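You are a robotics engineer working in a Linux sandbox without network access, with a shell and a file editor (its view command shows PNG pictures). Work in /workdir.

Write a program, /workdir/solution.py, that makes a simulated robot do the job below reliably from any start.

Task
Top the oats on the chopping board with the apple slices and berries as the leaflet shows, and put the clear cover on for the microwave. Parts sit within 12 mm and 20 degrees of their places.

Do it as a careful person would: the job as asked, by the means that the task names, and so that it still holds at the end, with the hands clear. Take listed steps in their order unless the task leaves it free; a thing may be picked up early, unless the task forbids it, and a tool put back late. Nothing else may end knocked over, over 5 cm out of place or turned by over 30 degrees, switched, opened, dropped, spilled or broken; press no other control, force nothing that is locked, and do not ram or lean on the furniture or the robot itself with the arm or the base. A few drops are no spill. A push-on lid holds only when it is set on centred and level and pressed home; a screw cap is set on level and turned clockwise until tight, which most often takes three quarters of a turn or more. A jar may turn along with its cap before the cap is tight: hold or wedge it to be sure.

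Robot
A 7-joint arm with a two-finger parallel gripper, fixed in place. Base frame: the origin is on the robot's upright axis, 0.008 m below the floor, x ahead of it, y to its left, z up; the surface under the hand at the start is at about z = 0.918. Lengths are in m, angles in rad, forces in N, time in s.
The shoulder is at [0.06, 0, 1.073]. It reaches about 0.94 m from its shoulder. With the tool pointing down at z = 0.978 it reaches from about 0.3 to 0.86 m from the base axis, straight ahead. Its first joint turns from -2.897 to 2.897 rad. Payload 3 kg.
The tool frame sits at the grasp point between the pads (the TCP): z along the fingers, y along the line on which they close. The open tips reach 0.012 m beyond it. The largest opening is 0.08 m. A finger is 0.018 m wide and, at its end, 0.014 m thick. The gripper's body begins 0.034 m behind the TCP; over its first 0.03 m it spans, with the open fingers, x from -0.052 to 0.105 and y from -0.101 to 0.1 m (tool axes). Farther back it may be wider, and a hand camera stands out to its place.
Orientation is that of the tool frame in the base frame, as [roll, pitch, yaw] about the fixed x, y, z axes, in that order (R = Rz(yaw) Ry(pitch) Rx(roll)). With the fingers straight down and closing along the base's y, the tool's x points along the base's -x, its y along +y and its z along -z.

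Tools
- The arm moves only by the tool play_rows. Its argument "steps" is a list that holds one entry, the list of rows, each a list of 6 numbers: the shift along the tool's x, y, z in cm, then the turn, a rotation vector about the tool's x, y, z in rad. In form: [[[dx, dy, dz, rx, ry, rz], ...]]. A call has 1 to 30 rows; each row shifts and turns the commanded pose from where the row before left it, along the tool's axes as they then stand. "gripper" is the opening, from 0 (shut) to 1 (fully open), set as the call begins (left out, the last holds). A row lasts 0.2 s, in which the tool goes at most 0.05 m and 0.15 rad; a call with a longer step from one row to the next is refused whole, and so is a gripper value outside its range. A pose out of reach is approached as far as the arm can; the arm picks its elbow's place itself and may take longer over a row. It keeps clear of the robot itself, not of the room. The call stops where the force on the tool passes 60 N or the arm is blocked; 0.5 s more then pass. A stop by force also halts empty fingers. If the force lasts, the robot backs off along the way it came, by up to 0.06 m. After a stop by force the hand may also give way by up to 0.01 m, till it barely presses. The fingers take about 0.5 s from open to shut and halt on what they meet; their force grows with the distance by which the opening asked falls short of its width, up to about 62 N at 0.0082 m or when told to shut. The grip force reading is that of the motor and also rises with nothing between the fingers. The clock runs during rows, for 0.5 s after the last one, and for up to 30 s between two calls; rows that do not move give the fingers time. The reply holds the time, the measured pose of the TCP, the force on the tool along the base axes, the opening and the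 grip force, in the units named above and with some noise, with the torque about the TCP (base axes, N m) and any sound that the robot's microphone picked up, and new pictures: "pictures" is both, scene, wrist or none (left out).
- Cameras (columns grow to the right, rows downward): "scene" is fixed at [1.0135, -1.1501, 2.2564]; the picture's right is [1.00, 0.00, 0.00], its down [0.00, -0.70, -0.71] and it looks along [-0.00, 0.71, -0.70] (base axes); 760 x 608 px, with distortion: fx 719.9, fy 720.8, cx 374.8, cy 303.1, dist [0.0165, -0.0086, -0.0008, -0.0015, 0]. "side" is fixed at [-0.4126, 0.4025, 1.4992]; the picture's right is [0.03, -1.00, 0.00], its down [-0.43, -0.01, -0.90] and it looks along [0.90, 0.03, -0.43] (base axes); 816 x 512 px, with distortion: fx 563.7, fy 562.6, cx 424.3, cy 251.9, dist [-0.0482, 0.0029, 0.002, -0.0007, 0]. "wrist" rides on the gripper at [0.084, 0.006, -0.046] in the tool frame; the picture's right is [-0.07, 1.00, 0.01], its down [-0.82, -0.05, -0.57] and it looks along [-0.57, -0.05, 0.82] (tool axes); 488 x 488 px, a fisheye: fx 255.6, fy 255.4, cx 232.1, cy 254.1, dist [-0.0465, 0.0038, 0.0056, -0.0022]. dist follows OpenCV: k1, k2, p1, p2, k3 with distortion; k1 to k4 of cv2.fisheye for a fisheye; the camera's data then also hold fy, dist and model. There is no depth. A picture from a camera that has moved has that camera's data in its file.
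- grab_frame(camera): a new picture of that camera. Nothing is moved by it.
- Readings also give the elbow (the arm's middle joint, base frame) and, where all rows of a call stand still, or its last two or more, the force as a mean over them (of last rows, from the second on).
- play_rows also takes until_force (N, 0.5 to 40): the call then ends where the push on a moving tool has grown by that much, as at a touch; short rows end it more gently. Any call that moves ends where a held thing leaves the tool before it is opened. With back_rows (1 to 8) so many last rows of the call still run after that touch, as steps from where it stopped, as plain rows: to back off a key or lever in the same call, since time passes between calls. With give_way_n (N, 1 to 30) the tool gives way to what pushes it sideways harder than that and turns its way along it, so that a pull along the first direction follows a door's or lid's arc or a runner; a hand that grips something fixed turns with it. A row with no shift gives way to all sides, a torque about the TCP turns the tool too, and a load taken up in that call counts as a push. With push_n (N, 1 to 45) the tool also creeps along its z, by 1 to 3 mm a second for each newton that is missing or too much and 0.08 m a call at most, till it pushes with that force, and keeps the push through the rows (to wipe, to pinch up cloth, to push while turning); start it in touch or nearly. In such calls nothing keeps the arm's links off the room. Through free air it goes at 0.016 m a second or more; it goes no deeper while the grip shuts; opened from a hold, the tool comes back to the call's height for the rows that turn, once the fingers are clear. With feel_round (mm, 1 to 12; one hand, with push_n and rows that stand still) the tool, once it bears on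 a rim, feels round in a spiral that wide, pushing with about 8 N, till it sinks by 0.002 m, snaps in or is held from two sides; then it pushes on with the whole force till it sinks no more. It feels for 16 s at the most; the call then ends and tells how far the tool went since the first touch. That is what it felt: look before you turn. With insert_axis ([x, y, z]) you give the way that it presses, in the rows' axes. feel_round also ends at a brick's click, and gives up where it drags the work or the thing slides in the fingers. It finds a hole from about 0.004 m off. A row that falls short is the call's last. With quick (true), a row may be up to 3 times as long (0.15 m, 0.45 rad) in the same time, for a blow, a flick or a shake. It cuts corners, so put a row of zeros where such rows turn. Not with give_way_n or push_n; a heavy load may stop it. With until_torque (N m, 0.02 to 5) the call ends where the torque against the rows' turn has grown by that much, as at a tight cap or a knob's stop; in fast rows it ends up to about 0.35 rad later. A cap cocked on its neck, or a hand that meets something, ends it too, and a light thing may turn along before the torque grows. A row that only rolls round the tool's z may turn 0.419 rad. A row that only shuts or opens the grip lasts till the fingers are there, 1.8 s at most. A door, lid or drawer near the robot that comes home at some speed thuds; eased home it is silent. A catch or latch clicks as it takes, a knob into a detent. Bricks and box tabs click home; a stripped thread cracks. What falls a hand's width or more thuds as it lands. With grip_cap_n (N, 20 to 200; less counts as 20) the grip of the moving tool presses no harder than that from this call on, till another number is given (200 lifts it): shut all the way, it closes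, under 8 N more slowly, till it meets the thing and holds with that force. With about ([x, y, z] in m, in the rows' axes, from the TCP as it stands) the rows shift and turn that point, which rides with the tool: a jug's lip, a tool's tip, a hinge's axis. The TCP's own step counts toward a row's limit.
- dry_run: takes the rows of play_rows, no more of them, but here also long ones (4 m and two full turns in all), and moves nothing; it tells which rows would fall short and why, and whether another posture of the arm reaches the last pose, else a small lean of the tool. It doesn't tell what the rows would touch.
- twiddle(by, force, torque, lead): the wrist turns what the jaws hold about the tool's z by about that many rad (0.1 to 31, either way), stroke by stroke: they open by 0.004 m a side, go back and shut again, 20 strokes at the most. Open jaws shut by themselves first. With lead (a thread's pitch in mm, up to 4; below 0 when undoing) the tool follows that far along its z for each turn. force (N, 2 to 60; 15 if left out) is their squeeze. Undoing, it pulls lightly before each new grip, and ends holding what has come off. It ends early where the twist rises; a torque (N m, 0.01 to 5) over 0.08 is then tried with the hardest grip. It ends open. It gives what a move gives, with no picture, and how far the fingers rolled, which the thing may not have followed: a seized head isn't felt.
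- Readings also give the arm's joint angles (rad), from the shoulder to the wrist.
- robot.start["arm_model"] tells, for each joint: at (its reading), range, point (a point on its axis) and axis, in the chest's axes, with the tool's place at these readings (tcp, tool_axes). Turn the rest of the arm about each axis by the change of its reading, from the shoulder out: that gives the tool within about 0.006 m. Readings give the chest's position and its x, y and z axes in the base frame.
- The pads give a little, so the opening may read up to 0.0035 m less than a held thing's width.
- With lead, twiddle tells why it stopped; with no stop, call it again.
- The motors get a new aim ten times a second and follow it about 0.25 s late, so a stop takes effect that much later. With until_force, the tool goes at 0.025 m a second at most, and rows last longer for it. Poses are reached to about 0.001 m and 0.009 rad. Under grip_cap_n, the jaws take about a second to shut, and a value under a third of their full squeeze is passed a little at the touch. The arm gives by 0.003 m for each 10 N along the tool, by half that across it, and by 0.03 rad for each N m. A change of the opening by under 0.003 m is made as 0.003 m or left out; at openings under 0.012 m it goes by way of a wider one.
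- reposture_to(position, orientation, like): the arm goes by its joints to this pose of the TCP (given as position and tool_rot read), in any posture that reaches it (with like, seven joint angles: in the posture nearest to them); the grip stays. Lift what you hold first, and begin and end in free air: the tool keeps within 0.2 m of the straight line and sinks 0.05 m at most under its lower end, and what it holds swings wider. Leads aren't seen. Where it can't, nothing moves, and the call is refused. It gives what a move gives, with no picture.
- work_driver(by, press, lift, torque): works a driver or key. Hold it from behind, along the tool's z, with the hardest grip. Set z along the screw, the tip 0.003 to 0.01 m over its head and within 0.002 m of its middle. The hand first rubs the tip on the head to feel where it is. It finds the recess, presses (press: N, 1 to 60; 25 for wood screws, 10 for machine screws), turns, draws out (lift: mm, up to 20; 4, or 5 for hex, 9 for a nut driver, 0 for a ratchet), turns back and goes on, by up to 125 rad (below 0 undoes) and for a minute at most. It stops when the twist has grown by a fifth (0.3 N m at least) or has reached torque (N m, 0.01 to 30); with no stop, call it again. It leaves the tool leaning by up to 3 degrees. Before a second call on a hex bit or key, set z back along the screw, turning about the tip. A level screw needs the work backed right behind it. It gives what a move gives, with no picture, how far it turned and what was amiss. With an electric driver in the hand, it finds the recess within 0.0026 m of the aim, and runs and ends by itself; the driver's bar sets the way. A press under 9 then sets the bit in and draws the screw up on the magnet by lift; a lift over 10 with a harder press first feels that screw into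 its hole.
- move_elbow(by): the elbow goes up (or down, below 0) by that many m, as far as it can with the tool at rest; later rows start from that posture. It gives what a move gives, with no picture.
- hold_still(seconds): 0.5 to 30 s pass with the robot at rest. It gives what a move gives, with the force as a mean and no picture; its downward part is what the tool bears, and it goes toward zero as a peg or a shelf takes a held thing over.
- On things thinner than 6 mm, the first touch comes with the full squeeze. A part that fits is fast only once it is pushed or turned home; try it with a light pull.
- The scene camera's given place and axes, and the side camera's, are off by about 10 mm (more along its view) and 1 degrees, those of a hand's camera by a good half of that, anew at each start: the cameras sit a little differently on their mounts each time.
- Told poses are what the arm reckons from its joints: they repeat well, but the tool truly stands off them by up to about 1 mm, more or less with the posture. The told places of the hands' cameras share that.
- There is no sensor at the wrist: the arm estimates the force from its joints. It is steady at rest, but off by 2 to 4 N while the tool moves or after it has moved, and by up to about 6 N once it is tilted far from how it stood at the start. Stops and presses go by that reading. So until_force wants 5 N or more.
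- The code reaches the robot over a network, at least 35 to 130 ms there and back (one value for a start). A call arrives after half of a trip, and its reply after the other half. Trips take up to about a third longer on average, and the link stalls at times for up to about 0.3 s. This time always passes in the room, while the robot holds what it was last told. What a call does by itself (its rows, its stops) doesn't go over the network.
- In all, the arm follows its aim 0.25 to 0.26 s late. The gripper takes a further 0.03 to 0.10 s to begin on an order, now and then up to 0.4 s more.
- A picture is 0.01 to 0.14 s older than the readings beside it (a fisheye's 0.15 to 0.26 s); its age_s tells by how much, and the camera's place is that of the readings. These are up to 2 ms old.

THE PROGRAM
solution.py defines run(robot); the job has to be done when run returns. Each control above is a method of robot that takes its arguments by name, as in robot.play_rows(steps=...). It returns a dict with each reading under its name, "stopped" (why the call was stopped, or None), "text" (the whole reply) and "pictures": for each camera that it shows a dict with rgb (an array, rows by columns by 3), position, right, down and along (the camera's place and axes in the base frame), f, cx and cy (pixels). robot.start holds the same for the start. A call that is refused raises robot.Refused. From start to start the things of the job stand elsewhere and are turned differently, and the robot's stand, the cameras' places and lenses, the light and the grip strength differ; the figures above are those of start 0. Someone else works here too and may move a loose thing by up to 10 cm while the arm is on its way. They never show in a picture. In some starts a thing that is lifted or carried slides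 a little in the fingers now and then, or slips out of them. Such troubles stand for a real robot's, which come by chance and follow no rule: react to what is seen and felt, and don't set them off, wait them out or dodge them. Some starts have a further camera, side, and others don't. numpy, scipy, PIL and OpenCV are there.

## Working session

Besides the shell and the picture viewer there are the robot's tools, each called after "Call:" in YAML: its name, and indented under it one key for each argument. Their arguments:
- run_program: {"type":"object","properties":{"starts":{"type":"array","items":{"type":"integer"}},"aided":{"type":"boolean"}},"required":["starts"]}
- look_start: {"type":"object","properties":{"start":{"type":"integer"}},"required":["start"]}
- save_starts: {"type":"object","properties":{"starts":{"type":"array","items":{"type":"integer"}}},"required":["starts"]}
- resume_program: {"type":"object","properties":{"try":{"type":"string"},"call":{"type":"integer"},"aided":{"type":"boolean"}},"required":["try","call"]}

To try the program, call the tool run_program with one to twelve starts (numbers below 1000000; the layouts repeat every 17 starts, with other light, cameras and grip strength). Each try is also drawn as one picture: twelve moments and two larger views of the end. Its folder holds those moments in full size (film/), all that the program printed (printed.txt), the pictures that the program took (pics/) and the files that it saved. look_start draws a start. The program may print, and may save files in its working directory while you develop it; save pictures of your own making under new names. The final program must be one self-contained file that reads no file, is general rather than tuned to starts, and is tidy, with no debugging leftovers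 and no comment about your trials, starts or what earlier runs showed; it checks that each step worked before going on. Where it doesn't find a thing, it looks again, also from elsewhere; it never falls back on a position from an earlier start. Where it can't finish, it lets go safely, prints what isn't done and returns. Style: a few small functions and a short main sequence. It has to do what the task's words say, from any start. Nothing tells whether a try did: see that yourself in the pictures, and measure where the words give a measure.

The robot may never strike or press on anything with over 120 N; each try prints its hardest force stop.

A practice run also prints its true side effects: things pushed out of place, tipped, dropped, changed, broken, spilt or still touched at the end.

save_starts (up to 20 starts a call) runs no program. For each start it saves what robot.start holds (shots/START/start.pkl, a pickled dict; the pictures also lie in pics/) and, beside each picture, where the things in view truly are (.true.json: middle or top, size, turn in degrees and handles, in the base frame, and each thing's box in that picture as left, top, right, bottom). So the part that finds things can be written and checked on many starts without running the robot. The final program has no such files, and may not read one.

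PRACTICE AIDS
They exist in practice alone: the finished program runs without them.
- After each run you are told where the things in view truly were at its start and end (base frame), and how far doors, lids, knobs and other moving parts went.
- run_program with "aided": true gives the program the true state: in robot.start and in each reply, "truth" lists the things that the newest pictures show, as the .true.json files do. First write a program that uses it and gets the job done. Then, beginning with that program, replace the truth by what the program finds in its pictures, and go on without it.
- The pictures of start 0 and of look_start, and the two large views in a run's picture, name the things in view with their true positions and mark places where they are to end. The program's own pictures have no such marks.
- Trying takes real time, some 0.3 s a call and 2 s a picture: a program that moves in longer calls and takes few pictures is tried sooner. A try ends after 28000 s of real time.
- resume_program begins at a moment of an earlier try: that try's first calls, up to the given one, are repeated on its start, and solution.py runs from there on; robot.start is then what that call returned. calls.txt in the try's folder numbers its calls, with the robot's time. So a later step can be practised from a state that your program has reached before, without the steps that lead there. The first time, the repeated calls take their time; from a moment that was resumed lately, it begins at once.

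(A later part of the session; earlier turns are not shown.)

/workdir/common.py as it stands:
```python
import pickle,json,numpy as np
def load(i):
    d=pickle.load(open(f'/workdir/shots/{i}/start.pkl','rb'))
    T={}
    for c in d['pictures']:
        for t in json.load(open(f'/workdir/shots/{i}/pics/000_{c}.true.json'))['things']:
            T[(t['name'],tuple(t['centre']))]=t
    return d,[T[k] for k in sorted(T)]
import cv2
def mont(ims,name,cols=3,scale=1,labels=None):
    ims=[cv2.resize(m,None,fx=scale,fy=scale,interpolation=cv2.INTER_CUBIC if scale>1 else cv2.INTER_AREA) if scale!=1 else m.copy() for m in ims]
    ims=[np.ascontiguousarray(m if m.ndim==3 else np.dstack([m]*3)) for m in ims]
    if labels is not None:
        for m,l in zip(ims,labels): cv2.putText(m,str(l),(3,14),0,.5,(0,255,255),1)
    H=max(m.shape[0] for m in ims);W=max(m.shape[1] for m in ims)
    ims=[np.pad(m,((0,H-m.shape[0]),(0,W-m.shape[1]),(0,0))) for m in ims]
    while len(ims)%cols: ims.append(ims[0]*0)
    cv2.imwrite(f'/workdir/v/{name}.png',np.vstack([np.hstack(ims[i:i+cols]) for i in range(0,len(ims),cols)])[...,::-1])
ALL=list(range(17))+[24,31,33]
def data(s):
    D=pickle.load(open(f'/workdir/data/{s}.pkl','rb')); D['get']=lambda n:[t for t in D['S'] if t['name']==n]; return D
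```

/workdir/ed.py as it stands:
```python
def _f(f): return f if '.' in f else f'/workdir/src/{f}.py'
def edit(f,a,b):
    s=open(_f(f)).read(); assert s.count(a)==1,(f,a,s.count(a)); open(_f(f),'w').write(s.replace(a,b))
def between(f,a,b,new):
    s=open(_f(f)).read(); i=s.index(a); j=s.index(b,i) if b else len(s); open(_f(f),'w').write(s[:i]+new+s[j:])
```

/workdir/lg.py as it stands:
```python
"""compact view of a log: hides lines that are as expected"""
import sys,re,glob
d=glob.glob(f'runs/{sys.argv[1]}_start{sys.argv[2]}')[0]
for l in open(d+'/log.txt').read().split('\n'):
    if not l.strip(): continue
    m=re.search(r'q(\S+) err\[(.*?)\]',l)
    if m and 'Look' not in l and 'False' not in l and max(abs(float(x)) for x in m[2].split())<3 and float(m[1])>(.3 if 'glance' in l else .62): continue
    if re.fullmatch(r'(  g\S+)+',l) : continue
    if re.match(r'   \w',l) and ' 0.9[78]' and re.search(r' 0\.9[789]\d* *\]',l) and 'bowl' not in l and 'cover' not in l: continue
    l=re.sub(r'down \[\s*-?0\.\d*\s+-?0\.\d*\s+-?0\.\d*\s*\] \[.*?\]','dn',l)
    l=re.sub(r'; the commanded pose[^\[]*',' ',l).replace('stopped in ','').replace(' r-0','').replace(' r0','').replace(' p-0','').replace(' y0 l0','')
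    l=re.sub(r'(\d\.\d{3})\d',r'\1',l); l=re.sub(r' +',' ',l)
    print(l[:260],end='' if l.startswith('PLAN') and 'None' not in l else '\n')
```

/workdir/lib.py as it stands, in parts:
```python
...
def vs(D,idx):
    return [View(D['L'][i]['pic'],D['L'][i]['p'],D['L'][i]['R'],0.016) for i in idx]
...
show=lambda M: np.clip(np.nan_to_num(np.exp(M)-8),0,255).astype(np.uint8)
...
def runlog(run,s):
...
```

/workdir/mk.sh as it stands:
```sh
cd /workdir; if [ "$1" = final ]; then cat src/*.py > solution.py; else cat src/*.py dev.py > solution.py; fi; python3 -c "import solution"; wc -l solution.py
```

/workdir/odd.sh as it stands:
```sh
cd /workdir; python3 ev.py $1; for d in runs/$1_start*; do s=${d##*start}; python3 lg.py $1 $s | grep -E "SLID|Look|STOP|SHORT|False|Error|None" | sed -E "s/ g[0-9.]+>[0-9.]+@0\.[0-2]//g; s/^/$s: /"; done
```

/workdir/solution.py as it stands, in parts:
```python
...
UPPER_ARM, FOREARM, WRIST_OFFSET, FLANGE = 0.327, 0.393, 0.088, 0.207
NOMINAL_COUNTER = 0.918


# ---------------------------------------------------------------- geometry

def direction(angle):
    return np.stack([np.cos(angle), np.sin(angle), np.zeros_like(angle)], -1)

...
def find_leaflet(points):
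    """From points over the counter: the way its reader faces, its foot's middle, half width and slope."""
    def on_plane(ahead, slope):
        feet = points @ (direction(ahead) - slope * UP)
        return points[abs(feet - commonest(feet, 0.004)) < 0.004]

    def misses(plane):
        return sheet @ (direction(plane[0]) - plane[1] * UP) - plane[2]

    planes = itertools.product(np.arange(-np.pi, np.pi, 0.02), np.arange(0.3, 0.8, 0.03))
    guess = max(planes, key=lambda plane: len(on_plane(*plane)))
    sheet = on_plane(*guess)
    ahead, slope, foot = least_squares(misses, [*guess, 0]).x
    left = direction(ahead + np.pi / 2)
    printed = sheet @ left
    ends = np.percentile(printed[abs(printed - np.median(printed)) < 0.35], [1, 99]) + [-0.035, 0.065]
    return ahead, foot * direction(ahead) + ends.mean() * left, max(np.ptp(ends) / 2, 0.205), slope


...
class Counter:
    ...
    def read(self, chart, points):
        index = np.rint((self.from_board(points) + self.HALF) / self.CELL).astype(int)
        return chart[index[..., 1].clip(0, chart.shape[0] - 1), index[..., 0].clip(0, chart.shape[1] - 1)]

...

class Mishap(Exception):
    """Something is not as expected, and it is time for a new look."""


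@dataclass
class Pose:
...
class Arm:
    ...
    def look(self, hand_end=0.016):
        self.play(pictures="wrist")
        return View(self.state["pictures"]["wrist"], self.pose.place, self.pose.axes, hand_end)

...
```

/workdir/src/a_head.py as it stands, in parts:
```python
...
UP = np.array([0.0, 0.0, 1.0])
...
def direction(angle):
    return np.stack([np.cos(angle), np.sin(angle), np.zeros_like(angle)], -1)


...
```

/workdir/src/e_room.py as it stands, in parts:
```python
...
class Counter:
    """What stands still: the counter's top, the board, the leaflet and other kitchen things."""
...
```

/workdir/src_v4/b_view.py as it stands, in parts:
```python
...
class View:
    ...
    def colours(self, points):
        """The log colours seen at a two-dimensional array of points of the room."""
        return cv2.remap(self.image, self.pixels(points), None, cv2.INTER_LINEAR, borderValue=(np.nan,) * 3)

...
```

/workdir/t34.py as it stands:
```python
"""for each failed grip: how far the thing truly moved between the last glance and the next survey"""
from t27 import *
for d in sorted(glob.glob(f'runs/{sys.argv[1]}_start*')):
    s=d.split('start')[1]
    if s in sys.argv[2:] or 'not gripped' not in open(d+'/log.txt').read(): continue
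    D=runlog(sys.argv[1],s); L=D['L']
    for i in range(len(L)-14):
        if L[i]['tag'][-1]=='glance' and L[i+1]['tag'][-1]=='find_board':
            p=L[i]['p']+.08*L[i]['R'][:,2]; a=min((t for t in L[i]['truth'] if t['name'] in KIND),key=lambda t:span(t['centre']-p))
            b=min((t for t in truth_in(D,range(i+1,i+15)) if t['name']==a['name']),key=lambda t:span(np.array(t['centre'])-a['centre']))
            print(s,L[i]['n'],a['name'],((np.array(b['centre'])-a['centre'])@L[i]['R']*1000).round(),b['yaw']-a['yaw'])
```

Call:
run_program:
  starts: [1001,1002,1003,1004,1005,1006,1007,1008,1009,1010,1011,1012]
  aided: true

```text
start 1001: the program ran to its end; ended at 727 s after 461 calls; force stops 0; side effects: none; picture: runs/040_start1001/film.png
truly, at the start (base frame, m): oat bowl middle [0.494, 0.453, 0.96], turned -39.0 degrees; apple slice middle [0.382, 0.396, 0.929], turned 27.0 degrees; blackberry middle [0.632, 0.423, 0.937], turned -135.0 degrees; apple slice middle [0.619, 0.256, 0.934], turned -121.0 degrees; blackberry middle [0.54, 0.24, 0.922], turned -38.0 degrees; apple slice middle [0.584, 0.302, 0.934], turned 92.0 degrees; blackberry middle [0.702, 0.381, 0.937], turned -7.0 degrees; raspberry middle [0.648, 0.532, 0.922], turned -91.0 degrees; microwave cover middle [0.335, 0.588, 0.959], turned 2.0 degrees
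truly, at the end (base frame, m): oat bowl middle [0.494, 0.453, 0.96], turned -39.0 degrees; apple slice middle [0.455, 0.458, 0.987], turned 170.0 degrees; blackberry middle [0.538, 0.446, 0.99], turned -128.0 degrees; apple slice middle [0.521, 0.486, 0.987], turned 51.0 degrees; blackberry middle [0.466, 0.417, 0.99], turned -46.0 degrees; apple slice middle [0.509, 0.414, 0.987], turned -69.0 degrees; blackberry middle [0.479, 0.493, 0.99], turned 14.0 degrees; raspberry middle [0.49, 0.455, 0.989], turned -4.0 degrees; microwave cover middle [0.495, 0.452, 1.017], turned -7.0 degrees; chopping board middle [0.491, 0.474, 0.919], turned -39.0 degrees; apple middle [0.202, 0.639, 0.944], turned -129.0 degrees; leaflet middle [0.517, 0.758, 1.044], turned -36.0 degrees
truly, parts that move: kitchen scale tare button slides from 0 (shut) to 2 (open) mm: -0 at the start, -0 to -0 on the way, -0 at the end
Looking again: the apple slice was not gripped. / The oats are topped and covered.

start 1002: the program ran to its end; ended at 696 s after 446 calls; force stops 0; side effects: none; picture: runs/040_start1002/film.png
truly, at the start (base frame, m): oat bowl middle [0.489, 0.239, 0.948], turned -155.0 degrees; apple slice middle [0.417, 0.363, 0.928], turned 38.0 degrees; blackberry middle [0.596, 0.458, 0.932], turned -81.0 degrees; apple slice middle [0.597, 0.52, 0.914], turned 94.0 degrees; blackberry middle [0.526, 0.44, 0.932], turned 28.0 degrees; apple slice middle [0.757, 0.332, 0.915], turned -138.0 degrees; blackberry middle [0.532, 0.592, 0.917], turned 122.0 degrees; raspberry middle [0.62, 0.401, 0.931], turned -82.0 degrees; microwave cover middle [0.358, 0.496, 0.953], turned -83.0 degrees
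truly, at the end (base frame, m): oat bowl middle [0.491, 0.162, 0.939], turned -153.0 degrees; apple slice middle [0.511, 0.126, 0.967], turned -63.0 degrees; blackberry middle [0.47, 0.202, 0.97], turned -55.0 degrees; apple slice middle [0.45, 0.163, 0.967], turned 178.0 degrees; blackberry middle [0.535, 0.159, 0.97], turned -49.0 degrees; apple slice middle [0.512, 0.196, 0.967], turned -123.0 degrees; blackberry middle [0.466, 0.125, 0.97], turned 132.0 degrees; raspberry middle [0.487, 0.163, 0.969], turned -167.0 degrees; microwave cover middle [0.49, 0.16, 0.997], turned -114.0 degrees; chopping board middle [0.479, 0.459, 0.913], turned -48.0 degrees; quarter-cup measure middle [0.828, 0.286, 0.917], turned 6.0 degrees; small plastic cup middle [0.819, 0.208, 0.924], turned -136.0 degrees
The oats are topped and covered.

start 1003: the program ran to its end; ended at 659 s after 410 calls; force stops 0; side effects: none; picture: runs/040_start1003/film.png
truly, at the start (base frame, m): oat bowl middle [0.487, 0.49, 0.967], turned -59.0 degrees; apple slice middle [0.482, 0.647, 0.941], turned 151.0 degrees; blackberry middle [0.537, 0.284, 0.944], turned 176.0 degrees; apple slice middle [0.37, 0.444, 0.941], turned -168.0 degrees; blackberry middle [0.581, 0.562, 0.944], turned -32.0 degrees; apple slice middle [0.532, 0.359, 0.941], turned -96.0 degrees; blackberry middle [0.493, 0.262, 0.929], turned -115.0 degrees; raspberry middle [0.6, 0.413, 0.944], turned -128.0 degrees; microwave cover middle [0.228, 0.563, 0.966], turned 60.0 degrees
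truly, at the end (base frame, m): oat bowl middle [0.476, 0.451, 0.967], turned -59.0 degrees; apple slice middle [0.512, 0.472, 0.994], turned 31.0 degrees; blackberry middle [0.474, 0.493, 0.997], turned -167.0 degrees; apple slice middle [0.44, 0.471, 0.994], turned 150.0 degrees; blackberry middle [0.513, 0.43, 0.997], turned -106.0 degrees; apple slice middle [0.477, 0.41, 0.994], turned -89.0 degrees; blackberry middle [0.438, 0.428, 0.997], turned -158.0 degrees; raspberry middle [0.476, 0.451, 0.997], turned 30.0 degrees; microwave cover middle [0.476, 0.452, 1.024], turned 31.0 degrees; chopping board middle [0.415, 0.545, 0.926], turned -40.0 degrees; leaflet middle [0.469, 0.837, 1.049], turned -40.0 degrees; spoon middle [0.699, 0.659, 0.926], turned -151.0 degrees; apple middle [0.12, 0.707, 0.951], turned -65.0 degrees; quarter-cup measure middle [0.784, 0.423, 0.93], turned 14.0 degrees
truly, parts that move: kitchen scale tare button slides from 0 (shut) to 2 (open) mm: -0 at the start, -0 to -0 on the way, -0 at the end
The oats are topped and covered.

start 1004: the program ran to its end; ended at 760 s after 461 calls; force stops 0; side effects: none; picture: runs/040_start1004/film.png
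truly, at the start (base frame, m): oat bowl middle [0.54, 0.387, 0.95], turned -39.0 degrees; apple slice middle [0.64, 0.166, 0.924], turned -111.0 degrees; blackberry middle [0.775, 0.331, 0.927], turned -97.0 degrees; apple slice middle [0.507, 0.271, 0.924], turned -127.0 degrees; blackberry middle [0.677, 0.142, 0.912], turned -154.0 degrees; apple slice middle [0.625, 0.316, 0.924], turned 115.0 degrees; blackberry middle [0.755, 0.287, 0.927], turned -112.0 degrees; raspberry middle [0.437, 0.31, 0.927], turned 46.0 degrees; microwave cover middle [0.419, 0.505, 0.949], turned 52.0 degrees
truly, at the end (base frame, m): oat bowl middle [0.54, 0.387, 0.95], turned -39.0 degrees; apple slice middle [0.565, 0.419, 0.977], turned 51.0 degrees; blackberry middle [0.512, 0.354, 0.98], turned -91.0 degrees; apple slice middle [0.499, 0.393, 0.977], turned 171.0 degrees; blackberry middle [0.582, 0.38, 0.98], turned -102.0 degrees; apple slice middle [0.554, 0.348, 0.977], turned -69.0 degrees; blackberry middle [0.524, 0.427, 0.98], turned -76.0 degrees; raspberry middle [0.542, 0.389, 0.98], turned 43.0 degrees; microwave cover middle [0.539, 0.388, 1.007], turned 41.0 degrees; chopping board middle [0.524, 0.4, 0.909], turned -39.0 degrees; leaflet middle [0.557, 0.712, 1.033], turned -40.0 degrees; apple middle [0.224, 0.554, 0.934], turned -82.0 degrees
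Looking again: the apple slice was not gripped. / The oats are topped and covered.

start 1005: the program ran to its end; ended at 619 s after 408 calls; force stops 0; side effects: none; picture: runs/040_start1005/film.png
truly, at the start (base frame, m): oat bowl middle [0.612, 0.434, 0.966], turned -36.0 degrees; apple slice middle [0.806, 0.36, 0.94], turned 42.0 degrees; blackberry middle [0.609, 0.208, 0.93], turned 144.0 degrees; apple slice middle [0.453, 0.368, 0.927], turned 105.0 degrees; blackberry middle [0.769, 0.418, 0.944], turned -177.0 degrees; apple slice middle [0.523, 0.341, 0.94], turned -23.0 degrees; blackberry middle [0.773, 0.264, 0.944], turned -2.0 degrees; raspberry middle [0.679, 0.231, 0.943], turned -109.0 degrees; microwave cover middle [0.446, 0.545, 0.965], turned 151.0 degrees
truly, at the end (base frame, m): oat bowl middle [0.612, 0.434, 0.966], turned -36.0 degrees; apple slice middle [0.572, 0.439, 0.993], turned 174.0 degrees; blackberry middle [0.595, 0.473, 0.996], turned -178.0 degrees; apple slice middle [0.628, 0.397, 0.993], turned -66.0 degrees; blackberry middle [0.655, 0.43, 0.997], turned 146.0 degrees; apple slice middle [0.635, 0.466, 0.993], turned 55.0 degrees; blackberry middle [0.586, 0.398, 0.997], turned -7.0 degrees; raspberry middle [0.615, 0.437, 0.996], turned -123.0 degrees; microwave cover middle [0.611, 0.437, 1.024], turned 145.0 degrees; chopping board middle [0.593, 0.431, 0.926], turned -42.0 degrees; apple middle [0.299, 0.58, 0.952], turned -111.0 degrees; leaflet middle [0.643, 0.725, 1.059], turned -45.0 degrees
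truly, parts that move: kitchen scale tare button slides from 0 (shut) to 2 (open) mm: -0 at the start, -0 to -0 on the way, -0 at the end
The oats are topped and covered.

start 1006: the program ran to its end; ended at 717 s after 432 calls; force stops 0; side effects: none; picture: runs/040_start1006/film.png
truly, at the start (base frame, m): oat bowl middle [0.489, 0.322, 0.947], turned -50.0 degrees; apple slice middle [0.76, 0.314, 0.921], turned -87.0 degrees; blackberry middle [0.557, 0.391, 0.924], turned 112.0 degrees; apple slice middle [0.55, 0.569, 0.921], turned -13.0 degrees; blackberry middle [0.692, 0.326, 0.924], turned -16.0 degrees; apple slice middle [0.663, 0.462, 0.921], turned 162.0 degrees; blackberry middle [0.714, 0.364, 0.924], turned 122.0 degrees; raspberry middle [0.668, 0.35, 0.924], turned 89.0 degrees; microwave cover middle [0.41, 0.546, 0.946], turned -166.0 degrees
truly, at the end (base frame, m): oat bowl middle [0.462, 0.382, 0.947], turned -55.0 degrees; apple slice middle [0.495, 0.404, 0.974], turned 35.0 degrees; blackberry middle [0.502, 0.363, 0.977], turned 102.0 degrees; apple slice middle [0.466, 0.34, 0.974], turned -85.0 degrees; blackberry middle [0.459, 0.424, 0.977], turned 5.0 degrees; apple slice middle [0.426, 0.398, 0.974], turned 155.0 degrees; blackberry middle [0.426, 0.357, 0.977], turned 97.0 degrees; raspberry middle [0.465, 0.384, 0.977], turned 146.0 degrees; microwave cover middle [0.462, 0.378, 1.004], turned 167.0 degrees; chopping board middle [0.537, 0.435, 0.907], turned -50.0 degrees; apple middle [0.295, 0.655, 0.933], turned -175.0 degrees; leaflet middle [0.648, 0.716, 1.036], turned -51.0 degrees
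truly, parts that move: kitchen scale tare button slides from 0 (shut) to 2 (open) mm: -0 at the start, -0 to -0 on the way, -0 at the end
Looking again: the apple slice was not gripped. / The oats are topped and covered.

start 1007: the program ran to its end; ended at 653 s after 415 calls; force stops 0; side effects: none; picture: runs/040_start1007/film.png
truly, at the start (base frame, m): oat bowl middle [0.511, 0.396, 0.967], turned -34.0 degrees; apple slice middle [0.535, 0.188, 0.942], turned 4.0 degrees; blackberry middle [0.614, 0.213, 0.945], turned -84.0 degrees; apple slice middle [0.387, 0.383, 0.942], turned -73.0 degrees; blackberry middle [0.413, 0.293, 0.931], turned -145.0 degrees; apple slice middle [0.673, 0.309, 0.942], turned 59.0 degrees; blackberry middle [0.544, 0.211, 0.945], turned 16.0 degrees; raspberry middle [0.679, 0.22, 0.944], turned 78.0 degrees; microwave cover middle [0.375, 0.53, 0.967], turned -155.0 degrees
truly, at the end (base frame, m): oat bowl middle [0.511, 0.396, 0.967], turned -34.0 degrees; apple slice middle [0.534, 0.43, 0.995], turned 57.0 degrees; blackberry middle [0.492, 0.434, 0.998], turned -42.0 degrees; apple slice middle [0.53, 0.359, 0.995], turned -63.0 degrees; blackberry middle [0.555, 0.394, 0.997], turned 166.0 degrees; apple slice middle [0.472, 0.398, 0.995], turned 176.0 degrees; blackberry middle [0.486, 0.359, 0.998], turned 13.0 degrees; raspberry middle [0.507, 0.396, 0.997], turned 171.0 degrees; microwave cover middle [0.512, 0.398, 1.025], turned -157.0 degrees; chopping board middle [0.505, 0.404, 0.927], turned -52.0 degrees; leaflet middle [0.618, 0.664, 1.059], turned -53.0 degrees; apple middle [0.243, 0.622, 0.953], turned -142.0 degrees
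truly, parts that move: kitchen scale tare button slides from 0 (shut) to 2 (open) mm: -0 at the start, -0 to -0 on the way, -0 at the end
The oats are topped and covered.

start 1008: the program ran to its end; ended at 645 s after 417 calls; force stops 0; side effects: none; picture: runs/040_start1008/film.png
truly, at the start (base frame, m): oat bowl middle [0.645, 0.342, 0.966], turned -42.0 degrees; apple slice middle [0.453, 0.387, 0.94], turned 20.0 degrees; blackberry middle [0.814, 0.346, 0.929], turned -131.0 degrees; apple slice middle [0.689, 0.092, 0.926], turned 16.0 degrees; blackberry middle [0.68, 0.447, 0.944], turned -173.0 degrees; apple slice middle [0.667, 0.201, 0.94], turned 173.0 degrees; blackberry middle [0.759, 0.18, 0.944], turned 161.0 degrees; raspberry middle [0.672, 0.143, 0.943], turned 124.0 degrees; microwave cover middle [0.511, 0.495, 0.965], turned 135.0 degrees; apple middle [0.372, 0.565, 0.951], turned -116.0 degrees; pot holder middle [0.277, 0.731, 0.921], its own corners [[0.134, 0.749, 0.922], [0.241, 0.595, 0.921], [0.412, 0.712, 0.921], [0.306, 0.867, 0.922]], 100% lying open
truly, at the end (base frame, m): oat bowl middle [0.589, 0.32, 0.966], turned -41.0 degrees; apple slice middle [0.549, 0.328, 0.993], turned 168.0 degrees; blackberry middle [0.633, 0.311, 0.997], turned -6.0 degrees; apple slice middle [0.617, 0.35, 0.993], turned 48.0 degrees; blackberry middle [0.561, 0.286, 0.997], turned -138.0 degrees; apple slice middle [0.603, 0.281, 0.993], turned -72.0 degrees; blackberry middle [0.575, 0.361, 0.997], turned -150.0 degrees; raspberry middle [0.586, 0.321, 0.996], turned -134.0 degrees; microwave cover middle [0.59, 0.321, 1.024], turned 124.0 degrees; chopping board middle [0.62, 0.371, 0.925], turned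 -50.0 degrees; apple middle [0.372, 0.565, 0.951], turned -116.0 degrees; leaflet middle [0.726, 0.606, 1.045], turned -49.0 degrees
truly, parts that move: kitchen scale tare button slides from 0 (shut) to 2 (open) mm: -0 at the start, -0 to -0 on the way, -0 at the end
The oats are topped and covered.

start 1009: the program ran to its end; ended at 690 s after 468 calls; force stops 0; side effects: none; picture: runs/040_start1009/film.png
truly, at the start (base frame, m): oat bowl middle [0.489, 0.421, 0.956], turned -37.0 degrees; apple slice middle [0.61, 0.264, 0.931], turned 77.0 degrees; blackberry middle [0.539, 0.187, 0.92], turned -40.0 degrees; apple slice middle [0.686, 0.426, 0.918], turned -65.0 degrees; blackberry middle [0.378, 0.363, 0.921], turned 115.0 degrees; apple slice middle [0.533, 0.528, 0.931], turned -67.0 degrees; blackberry middle [0.335, 0.399, 0.921], turned -137.0 degrees; raspberry middle [0.745, 0.331, 0.92], turned 76.0 degrees; microwave cover middle [0.361, 0.541, 0.956], turned -35.0 degrees; chopping board middle [0.474, 0.445, 0.916], turned -43.0 degrees; quarter-cup measure middle [0.836, 0.302, 0.921], turned 11.0 degrees; small plastic cup middle [0.839, 0.224, 0.928], turned -153.0 degrees
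truly, at the end (base frame, m): oat bowl middle [0.48, 0.412, 0.956], turned -37.0 degrees; apple slice middle [0.504, 0.446, 0.984], turned 54.0 degrees; blackberry middle [0.463, 0.451, 0.986], turned -3.0 degrees; apple slice middle [0.44, 0.418, 0.984], turned 173.0 degrees; blackberry middle [0.524, 0.407, 0.987], turned -119.0 degrees; apple slice middle [0.495, 0.374, 0.984], turned -70.0 degrees; blackberry middle [0.454, 0.377, 0.987], turned -129.0 degrees; raspberry middle [0.476, 0.413, 0.986], turned 91.0 degrees; microwave cover middle [0.48, 0.409, 1.014], turned -20.0 degrees; chopping board middle [0.474, 0.446, 0.916], turned -43.0 degrees; leaflet middle [0.516, 0.738, 1.035], turned -43.0 degrees; apple middle [0.207, 0.616, 0.942], turned -124.0 degrees; spoon middle [0.742, 0.541, 0.918], turned -86.0 degrees
truly, parts that move: kitchen scale tare button slides from 0 (shut) to 2 (open) mm: -0 at the start, -0 to -0 on the way, -0 at the end
The oats are topped and covered.

start 1010: the program ran to its end; ended at 885 s after 548 calls; force stops 0; side effects: none; picture: runs/040_start1010/film.png
truly, at the start (base frame, m): oat bowl middle [0.548, 0.356, 0.954], turned -33.0 degrees; apple slice middle [0.688, 0.332, 0.928], turned -17.0 degrees; blackberry middle [0.697, 0.148, 0.917], turned -123.0 degrees; apple slice middle [0.821, 0.305, 0.915], turned -33.0 degrees; blackberry middle [0.799, 0.248, 0.917], turned -121.0 degrees; apple slice middle [0.658, 0.411, 0.928], turned 126.0 degrees; blackberry middle [0.611, 0.232, 0.931], turned 142.0 degrees; raspberry middle [0.622, 0.269, 0.93], turned 117.0 degrees; microwave cover middle [0.431, 0.503, 0.953], turned -20.0 degrees; chopping board middle [0.546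, 0.382, 0.913], turned -46.0 degrees
truly, at the end (base frame, m): oat bowl middle [0.548, 0.356, 0.954], turned -33.0 degrees; apple slice middle [0.57, 0.39, 0.981], turned 57.0 degrees; blackberry middle [0.524, 0.318, 0.984], turned -156.0 degrees; apple slice middle [0.567, 0.321, 0.981], turned 118.0 degrees; blackberry middle [0.591, 0.354, 0.984], turned -124.0 degrees; apple slice middle [0.507, 0.359, 0.981], turned 177.0 degrees; blackberry middle [0.528, 0.395, 0.984], turned 139.0 degrees; raspberry middle [0.544, 0.357, 0.983], turned 167.0 degrees; microwave cover middle [0.548, 0.356, 1.011], turned -22.0 degrees; chopping board middle [0.546, 0.382, 0.913], turned -46.0 degrees; apple middle [0.277, 0.552, 0.939], turned -161.0 degrees; leaflet middle [0.616, 0.683, 1.031], turned -41.0 degrees
truly, parts that move: kitchen scale tare button slides from 0 (shut) to 2 (open) mm: -0 at the start, -0 to -0 on the way, -0 at the end
Looking again: the apple slice was not gripped. / The oats are topped and covered.

start 1011: the program ran to its end; ended at 759 s after 448 calls; force stops 0; side effects: none; picture: runs/040_start1011/film.png
truly, at the start (base frame, m): oat bowl middle [0.45, 0.432, 0.959], turned -45.0 degrees; apple slice middle [0.433, 0.28, 0.928], turned -136.0 degrees; blackberry middle [0.659, 0.378, 0.937], turned -74.0 degrees; apple slice middle [0.582, 0.222, 0.934], turned -35.0 degrees; blackberry middle [0.581, 0.357, 0.937], turned 72.0 degrees; apple slice middle [0.589, 0.469, 0.934], turned 155.0 degrees; blackberry middle [0.386, 0.347, 0.937], turned 109.0 degrees; raspberry middle [0.644, 0.315, 0.936], turned -123.0 degrees; microwave cover middle [0.311, 0.542, 0.959], turned -137.0 degrees
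truly, at the end (base frame, m): oat bowl middle [0.45, 0.432, 0.959], turned -45.0 degrees; apple slice middle [0.413, 0.442, 0.987], turned 165.0 degrees; blackberry middle [0.439, 0.474, 0.99], turned -43.0 degrees; apple slice middle [0.479, 0.462, 0.987], turned 45.0 degrees; blackberry middle [0.418, 0.401, 0.99], turned -2.0 degrees; apple slice middle [0.46, 0.394, 0.987], turned -75.0 degrees; blackberry middle [0.491, 0.421, 0.99], turned 63.0 degrees; raspberry middle [0.447, 0.434, 0.989], turned -41.0 degrees; microwave cover middle [0.45, 0.433, 1.017], turned -152.0 degrees; chopping board middle [0.45, 0.443, 0.918], turned -40.0 degrees; leaflet middle [0.509, 0.735, 1.049], turned -40.0 degrees; apple middle [0.167, 0.613, 0.944], turned -150.0 degrees
Looking again: the apple slice was not lifted. / The oats are topped and covered.

start 1012: the program ran to its end; ended at 703 s after 447 calls; force stops 0; side effects: none; picture: runs/040_start1012/film.png
truly, at the start (base frame, m): oat bowl middle [0.493, 0.544, 0.966], turned -47.0 degrees; apple slice middle [0.45, 0.425, 0.94], turned -20.0 degrees; blackberry middle [0.62, 0.502, 0.943], turned 130.0 degrees; apple slice middle [0.654, 0.545, 0.94], turned -47.0 degrees; blackberry middle [0.427, 0.657, 0.943], turned -31.0 degrees; apple slice middle [0.497, 0.363, 0.94], turned -69.0 degrees; blackberry middle [0.586, 0.487, 0.943], turned -34.0 degrees; raspberry middle [0.586, 0.579, 0.943], turned 167.0 degrees; microwave cover middle [0.285, 0.615, 0.965], turned -46.0 degrees; chopping board middle [0.462, 0.556, 0.925], turned -42.0 degrees
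truly, at the end (base frame, m): oat bowl middle [0.423, 0.518, 0.966], turned -46.0 degrees; apple slice middle [0.432, 0.478, 0.993], turned -76.0 degrees; blackberry middle [0.39, 0.488, 0.996], turned 98.0 degrees; apple slice middle [0.382, 0.53, 0.993], turned 163.0 degrees; blackberry middle [0.464, 0.506, 0.996], turned -123.0 degrees; apple slice middle [0.453, 0.546, 0.993], turned 43.0 degrees; blackberry middle [0.412, 0.562, 0.996], turned -96.0 degrees; raspberry middle [0.425, 0.52, 0.996], turned 174.0 degrees; microwave cover middle [0.422, 0.517, 1.023], turned -65.0 degrees; chopping board middle [0.462, 0.556, 0.925], turned -42.0 degrees; apple middle [0.187, 0.731, 0.95], turned -71.0 degrees; leaflet middle [0.539, 0.856, 1.056], turned -42.0 degrees
truly, parts that move: kitchen scale tare button slides from 0 (shut) to 2 (open) mm: -0 at the start, -0 to -0 on the way, -0 at the end
The oats are topped and covered.
```

```bash
cd /workdir; rm -rf src_v5; cp -r src src_v5; sh odd.sh 040 | sed -E 's/PLAN ([0-9]+) t [0-9.]+/\1/; s/ sl0.0[0-9]+//' | cut -c1-260; python3 t34.py 040
```

```text
start1001 OK  a4 a1 a3 r5/t129 b1 b2/t90 b1 m2 | pinch 19.4@1.6 21.9@1.2 | aaaaarbbbc stops 0 unreach 0
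start1002 OK  a3 a1/t180 a2 r4 b1 b1 b1 m2 | pinch 20.3@1.3 21.5@1.1 21.8@1.3 20.4@1.9 | Oaaaaarbbbc stops 0 unreach 0
start1003 OK  a3 a2 a2 r0 b2 b1/t90 b2 m1 | pinch 20.3@1.8 21.5@1.1 22.2@3.4 21.5@1.8 | Oaaaarbbbc stops 0 unreach 0
start1004 OK  a2 a3 a3 r3 b1 b1 b2/t51 m2 | pinch 19.4@2.5 21.6@2.0 21.0@1.8 22.3@2.3 | aaaaarbbbc stops 0 unreach 0
start1005 OK  a1 a2 a1 r4 b2/t129 b1 b1 m3 | pinch 20.3@1.1 21.8@1.3 21.4@1.1 | aaaaarbbbc stops 0 unreach 0
start1006 OK  a1 a1 a3 r4 b2 b1 b1 m4 | pinch 19.7@1.5 21.1@1.1 21.4@1.1 | Oaaaarbbbc stops 1 unreach 0
start1007 OK  a2 a1 a3 r4 b2 b1 b1/t129 m2 | pinch 19.5@1.5 20.2@2.2 20.8@1.2 | aaaaarbbbc stops 1 unreach 0
start1008 OK  a3 a2 a3 r3 b1 b1 b1 m1 | pinch 20.3@1.1 21.5@1.2 21.5@1.2 | Oaaaarbbbc stops 0 unreach 0
start1009 OK  a3 a2 a2 r4/t51 b2/t90 b1 b1 m3 | pinch 20.2@1.0 22.5@1.8 20.7@1.7 20.9@1.2 | Oaaaaarbbbc stops 0 unreach 0
start1010 OK  a2 a2 a1/t180 r4 b1 b1 b1 m1 | pinch 20.3@1.2 20.8@1.0 21.6@1.7 | aaaaaaarbbbc stops 0 unreach 0
start1011 OK  a3 a1 a1 r4 b1 b1 b2 m1 | pinch 20.4@1.5 21.3@1.8 21.8@1.2 21.6@1.6 | aaaaarbbbc stops 1 unreach 0
start1012 OK  a2 a4 a2 r3 b1 b2 b1 m2 | pinch 20.8@1.9 | Oaaaaarbbbc stops 0 unreach 0
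1001: 43 apple slice [0.583 0.305 0.939] h-88 w62 wd0.018 c0.00 -> [0.519 0.486 0.993] h-129 w4 dn g0.0>0.0@28.2Looking again: the apple slice was not gripped.
1001:  dn g0.0>17.9@17.0 B SLID[3. 1. 0.] dn B SLID[ 3. 0. -0.] g0.0>0.0@38.2
1001:  dn g21.9>21.7@0.8 B dn B SLID[ 3. -1. -0.]
1004: 76 apple slice [0.505 0.269 0.933 ] h-127 p-17 w22 wd0.018 c0.35 -> [0.496 0.394 0.987 ] h171 p-17 w-51 dn g0.0>0.0@33.3Looking again: the apple slice was not gripped.
1004: 254 raspberry [0.438 0.311 0.931] h-135 p-17 w6 wd0.021 c0.49 -> [0.543 0.391 0.985] h-137 p-17 w4 dn g19.6>19.4@2.5 B dn B78False
1006: 72 apple slice [0.549 0.569 0.929] h-13 w118 wd0.018 c0.03 -> [0.496 0.405 0.983] h35 w172 dnLooking again: the apple slice was not gripped.
1006:  SHORT withdraw [0.549 0.569 1.147] h-12 p0 w118 for [0.549 0.569 1.198 ] h-12 p0 w118 [0.911, 0.92, -0.164, 0.461, 0.129, 1.761, -2.089]
1006: 239 raspberry [0.670 0.348 0.929] h-30 w120 wd0.021 c0.23 -> [0.468 0.385 0.983] h27 w164 dn g20.7>20.1@0.4 STOP 256 row 1: the held thing left the tool [0.670, 0.347, 0.929] [-0.2, 1.8, -0.5] 0.019 1.5
1007: 264 blackberry [0.615 0.214 0.948] h-105 w54 wd0.022 c0.00 -> [0.490 0.435 1.002] h-63 w72 dn g22.2>21.8@0.5 g21.3>20.8@0.7 STOP 281 row 1: the held thing left the tool [0.614, 0.213, 0.948] [-0.5, 0.7, 0.8] 0.020 2
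1010: 92 apple slice [0.820 0.304 0.923] h-124 p-26 w34 wd0.046 c0.20 -> [0.703 0.246 0.937] h90 p40 w-111 dnLooking again: the apple slice was not gripped.
1011: 88 apple slice [0.431 0.278 0.935] h-136 p-24 r-3 w7 wd0.018 c0.11 -> [0.410 0.443 0.995] h165 w-67 dn g0.0>17.9@17.2 B SLID[-3. -1. 0.] dn B SLID[-3. -0. 1.] g0.0>0.0@18.1
1011: 165 apple slice [0.538 0.257 0.941] h179 w-29 wd0.018 c0.01 -> [0.460 0.392 0.995] h-75 w61 dn g0.0>17.9@17.2 STOP 173 row 2: the held thing left the tool [0.539, 0.258, 1.025] [0.2, -1.6, -0.3] 0.0 14.1
1011:  g0.0>0.0@13.4Looking again: the apple slice was not lifted.
1001 46 apple slice [ 47. -33.   0.] -213.0
1004 79 apple slice [-22. -65.   7.] -11.0
1006 75 apple slice [36. 53. -0.] 1.0
1010 98 apple slice [-77.   2.  37.] -6.0
```

```bash
cd /workdir; grep -A4 "PLAN 72 " runs/040_start1006/log.txt | cut -c1-220; grep -A16 "PLAN 92 " runs/040_start1010/log.txt | cut -c1-220; grep -h "  down" runs/04*/log.txt runs/039*/log.txt | grep -oE "^  down \[[^]]*\]" | python3 -c "
import sys,re,numpy as np
v=np.array([np.linalg.norm([float(x) for x in re.findall(r'\[(.*)\]',l)[0].split()]) for l in sys.stdin]); print(len(v),np.percentile(v,[50,90,97,99]),np.sort(v)[-8:])"; python3 lg.py 040 1010 | grep PLAN | cut -c1-200 | head -7
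```

```text
PLAN 72 t 160.3 apple slice [0.5493 0.5692 0.9293] h-13 p-0 r0 w118 wd0.018 sl0.013 c0.03 -> [0.4961 0.4054 0.9833] h35 p-0 r0 w172
  g31.0>31.3@0.0
  glance28 True apple [0.551  0.5687 0.9223] y-13 l0 q0.88 err[ 1.  -0.3  1.3] tilt0 grip 0.0313 0.1
  down [ 0.1  0.  -0.7] [2.1, -0.6, 0.2]  g0.0>0.0@0.0  g31.0>30.9@0.0Looking again: the apple slice was not gripped.

PLAN 92 t 169.1 apple slice [0.8204 0.304  0.9231] h-124 p-26 r-0 w34 wd0.046 sl0.013 c0.20 -> [0.7037 0.2467 0.9372] h90 p40 r0 w-111
  g59.0>59.0@0.0
  glance30 True apple(skin) [0.8199 0.3042 0.9155] y320 l0 q0.97 err[-1.1 -0.8  0.5] tilt90 grip 0.059 0.0
  down [ 0.9  0.2 -0.1] [0.1, 0.5, 1.5]  g0.0>0.0@0.2  g59.0>59.0@0.0Looking again: the apple slice was not gripped.

  m47 bowl [0.5477 0.3563 0.9875] y0 l0 q0.82 err[-0.3  0.3  0. ] tilt0
  m47 apple [0.5702 0.3907 0.9815] y57 l0 q0.87 err[0.2 0.7 0.5] tilt0
SURVEY 143 0.9065 49 
   bowl [0.5477 0.3563 0.9875] y327 l0 q0.82 
   cover [0.4311 0.5022 0.9865] y0 l0 q0.76 
   apple [0.5702 0.3907 0.9815] y57 l0 q0.87 
   raspb [0.6212 0.2679 0.931 ] y0 l0 q0.55 
   apple(skin) [0.8667 0.3782 0.9145] y319 l0 q0.89 
   apple [0.6585 0.4106 0.9285] y126 l0 q0.89 
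   black [0.6117 0.232  0.9315] y0 l0 q0.95 
   black [0.7997 0.2487 0.9175] y0 l0 q0.94 
   black [0.6967 0.1481 0.9175] y0 l0 q0.91
227 [0.6164414  0.99498744 1.19202569 1.30807282] [ 1.18743421  1.2083046   1.2083046   1.22065556  1.27671453  1.3190906
  1.34907376 44.10113377]
PLAN 46 t 114.0 apple slice [0.688 0.332 0.935] h-18 w134 wd0.018 sl0.013 c0.02 -> [0.57 0.390 0.989] h57 w200 dn g0.0>17.7@19.3 B dn B g25.0>24.7@0.0 g0.0>0.0@25.6 g25.0>25.0@0.1
PLAN 92 t 169.1 apple slice [0.820 0.304 0.923] h-124 p-26 w34 wd0.046 sl0.013 c0.20 -> [0.703 0.246 0.937] h90 p40 w-111 dn g0.0>0.0@0.2 g59.0>59.0@0.0Looking again: the apple slice was not gripped.
PLAN 150 t 299.4 apple slice [0.662 0.413 0.935] h35 p-9 w181 wd0.046 sl0.013 c0.42 -> [0.718 0.261 0.936] h-90 p-9 w68 dn g0.0>44.5@19.4 dn g53.0>53.3@0.0 g0.0>0.0@0.6 g53.0>53.0@0.2
PLAN 189 t 354.1 apple slice [0.718 0.268 0.935] h1 w159 wd0.018 sl0.013 c0.02 -> [0.506 0.358 0.989] h177 w-42 dn g0.0>17.7@19.4 B dn B g25.0>24.7@0.1 g0.0>0.0@0.1 g25.0>25.0@0.1
PLAN 231 t 416.9 apple slice [0.861 0.374 0.924] h33 p26 w188 wd0.044 sl0.013 c1.88 -> [0.712 0.268 0.939] h-18 p26 w139 dn g0.0>46.5@18.1 dn g51.0>50.4@0.1 g0.0>0.0@25.9 g51.0>50.7@0.0
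PLAN 273 t 472.5 apple slice [0.712 0.266 0.941] h-1 p34 w157 wd0.046 sl0.013 c0.77 -> [0.724 0.260 0.942] h-45 p-32 w114 dn g0.0>44.2@18.3 down [-0. 0.2 -1. ] [0.1, -0.2, 0.8] g53.0>53.3@0.0 g0.0>0.0
PLAN 314 t 554.7 apple slice [0.719 0.266 0.935] h-136 w22 wd0.018 sl0.013 c0.01 -> [0.566 0.319 0.989] h118 w-94 dn g0.0>17.7@19.3 B dn B g25.0>24.7@0.1 g0.0>0.0@0.1 g25.0>25.0@0.0
```

```bash
cd /workdir; export OMP_NUM_THREADS=1 OPENBLAS_NUM_THREADS=1; cat > t40.py <<'E'
from lib import *
from multiprocessing import Pool
cv2.setNumThreads(1)
def one(a):
    D=runlog(*a); V=vs(D,range(D['surveys'][0][-1]+1)); c=Counter(V)
    u,h=np.meshgrid(np.arange(.21,-.21,-.0008),np.arange(.3,0,-.0008))
    up=direction(c.ahead)*c.leaflet_slope+UP; up/=np.linalg.norm(up); left=direction(c.ahead+np.pi/2); n=np.cross(up,left)
    P=c.leaflet_foot+c.z*UP+u[...,None]*left+h[...,None]*up; tot=0; W=0
    for v in V:
        d=v.place-P; r=np.linalg.norm(d,axis=-1); col=v.colours(P); w=((abs(d@n)/r**2)**10*np.isfinite(col[...,0]))[...,None]
        tot=tot+np.nan_to_num(col)*w; W=W+w
    M=tot/W; return show(M-np.nanmedian(M,(0,1))+5.3)
J=[('040',s) for s in range(1001,1010)]+[('039',s) for s in (313,315,316)]
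with Pool(2) as p: mont(p.map(one,J),'leaf',3,1,[s for _,s in J])
E
python3 t40.py
```

```text
(no output)
```

View /workdir/v/leaf.png

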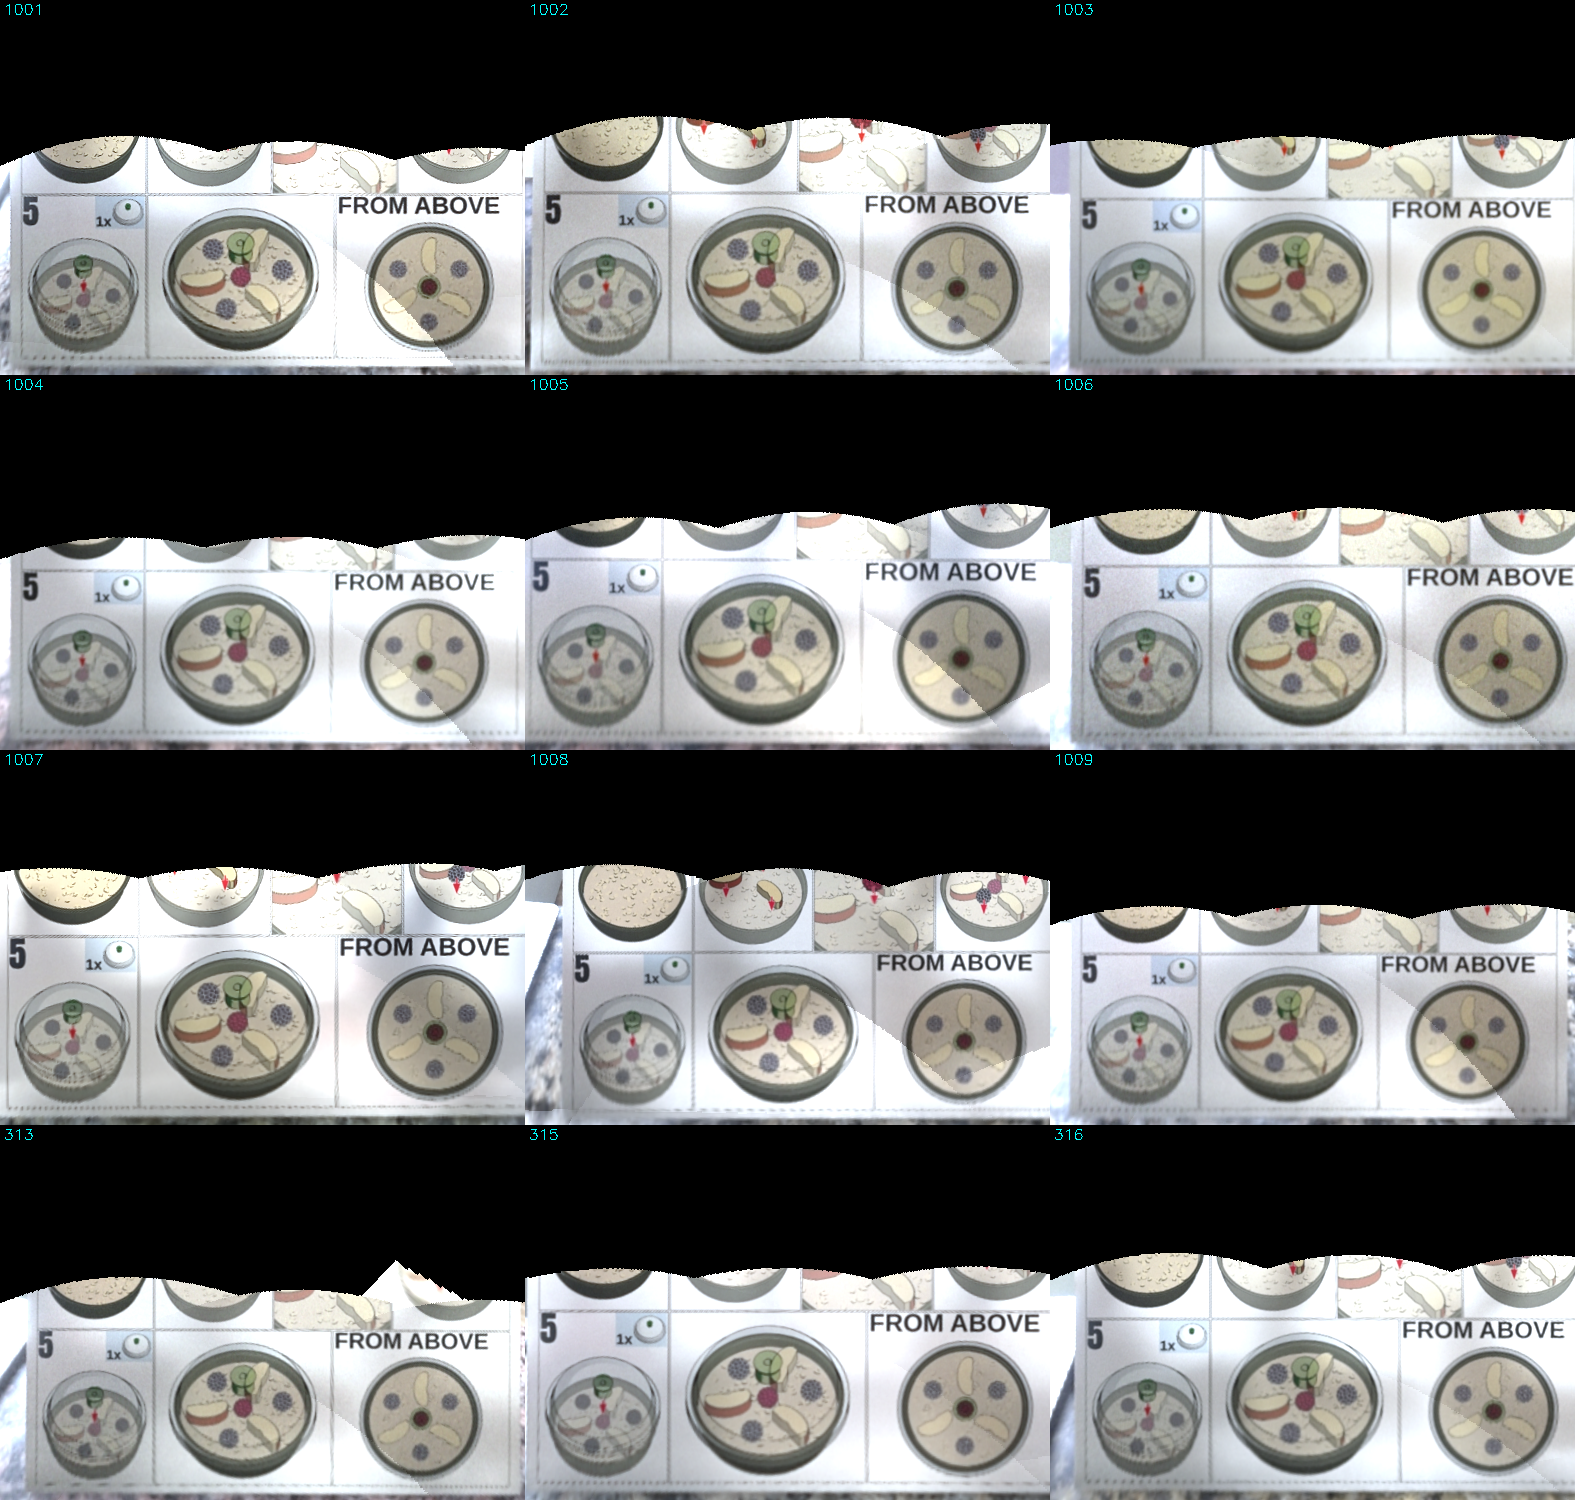

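```bash
cd /workdir; python3 - <<'E'
from ed import *
edit('f_arm','''class Mishap(Exception):
    """Something is not as expected, and it is time for a new look."""


''','')
edit('a_head','''NOMINAL_COUNTER = 0.918

''','''NOMINAL_COUNTER = 0.918


class Mishap(Exception):
    """Something is not as expected, and it is time for a new look."""

''')
edit('e_room','''    planes = itertools.product(''','''    if len(points) < 10:
        raise Mishap("the leaflet was not found")
    planes = itertools.product(''')
E
sh mk.sh final; python3 - <<'E'
import ast,re
s=open('/workdir/solution.py').read(); t=ast.parse(s)
names=[n.name for n in ast.walk(t) if isinstance(n,(ast.FunctionDef,ast.ClassDef))]+[x.id for n in t.body if isinstance(n,ast.Assign) for x in ast.walk(n.targets[0]) if isinstance(x,ast.Name)]+[a.asname or a.name for n in t.body if isinstance(n,(ast.Import,ast.ImportFrom)) for a in n.names]
print('unused',[n for n in names if len(re.findall(r'\b'+n+r'\b',s))<2])
print('longest',sorted([(n.end_lineno-n.lineno+1,n.name) for n in ast.walk(t) if isinstance(n,ast.FunctionDef)])[-6:])
print(re.findall(r'.*(?:truth|open\(|print\(|pickle|trial).*',s))
E
awk 'length>110' solution.py; grep -n "#" solution.py | cut -c1-150
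```

```text
1487 solution.py
unused ['run']
longest [(18, 'slide_bowl'), (19, 'find_leaflet'), (20, 'take'), (21, 'search'), (23, 'carry'), (25, 'outline_contrast')]
['        trials = best + spread * RNG.standard_normal((samples, len(best)))', '        elite = trials[np.argsort(-np.nan_to_num(score(trials), nan=-9))[:samples // 10]]', '            print(f"Looking again: {mishap}.")', '    print(f"Not in place: {undone}." if undone else "The oats are topped and covered.")']
17:warnings.simplefilter("ignore", RuntimeWarning)  # what no picture shows is NaN
30:# ---------------------------------------------------------------- geometry
85:# ---------------------------------------------------------------- pictures
87:# The log of the light behind each pixel value; the camera squeezes its highlights.
94:    mount_error = np.zeros(6)  # shift and turn in the camera's axes, see calibrate()
198:# ---------------------------------------------------------------- board
246:# ---------------------------------------------------------------- things
249:BOWL_PROFILE = [-0.067, -0.05, -0.025, 0.0], [0.04, 0.058, 0.07, 0.075]  # heights and radii
251:# The brown specks in the oats (mm), with the bowl turned as the leaflet draws it.
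256:COVER_SEAT = COVER_HEIGHT - 0.009  # the knob's top over the bowl's rim
265:    height: float  # of the thing's own origin over what it stands on
268:    skin: tuple = (0, 0, 0)  # the way that a slice's skin faces, in its own axes
327:    place: np.ndarray  # a fruit's middle, the middle of the bowl's rim, the top of the cover's knob
382:    lowest = 0.45 if len(views) > 1 else 0.0  # the sine of the flattest sight that counts
464:# ---------------------------------------------------------------- counter
577:# ---------------------------------------------------------------- arm
670:               block((30, 30, 1), (-22, 22, 4), (-30, -8, 2))]  # from its lens
671:UNDERARM = block((-35, 145, 7), (-90, 90, 7), (-75, -75, 1))  # from the wrist, x toward the shoulder
767:# ---------------------------------------------------------------- looking and getting about
823:    false_leads: list = field(default_factory=list)  # places where a thing only seemed to be
824:    bad_poses: list = field(default_factory=list)  # of the tool, where it was stopped short
840:        self.held, self.load = None, np.zeros((0, 3))  # the load is the held thing's hull in the tool's axes
1025:# ---------------------------------------------------------------- handling
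1027:# Heading, width and cost: across a slice, or by its ends, square or askew.
1036:    width: float  # of the thing between the pads
1037:    slack: float  # how much wider the jaws come in
1157:        arm.grip(arm.opening + 0.0024)  # it settles before the jaws part
1224:        if kitchen.held and (arm.holds or thing.kind.ball):  # a berry may be held unfelt
1338:# ---------------------------------------------------------------- the job
1340:# The leaflet's steps: kind, distance from the bowl's middle, and angle in its drawing from above.
1341:# Slices lie along their radius, with the skin to the anticlockwise side.
```

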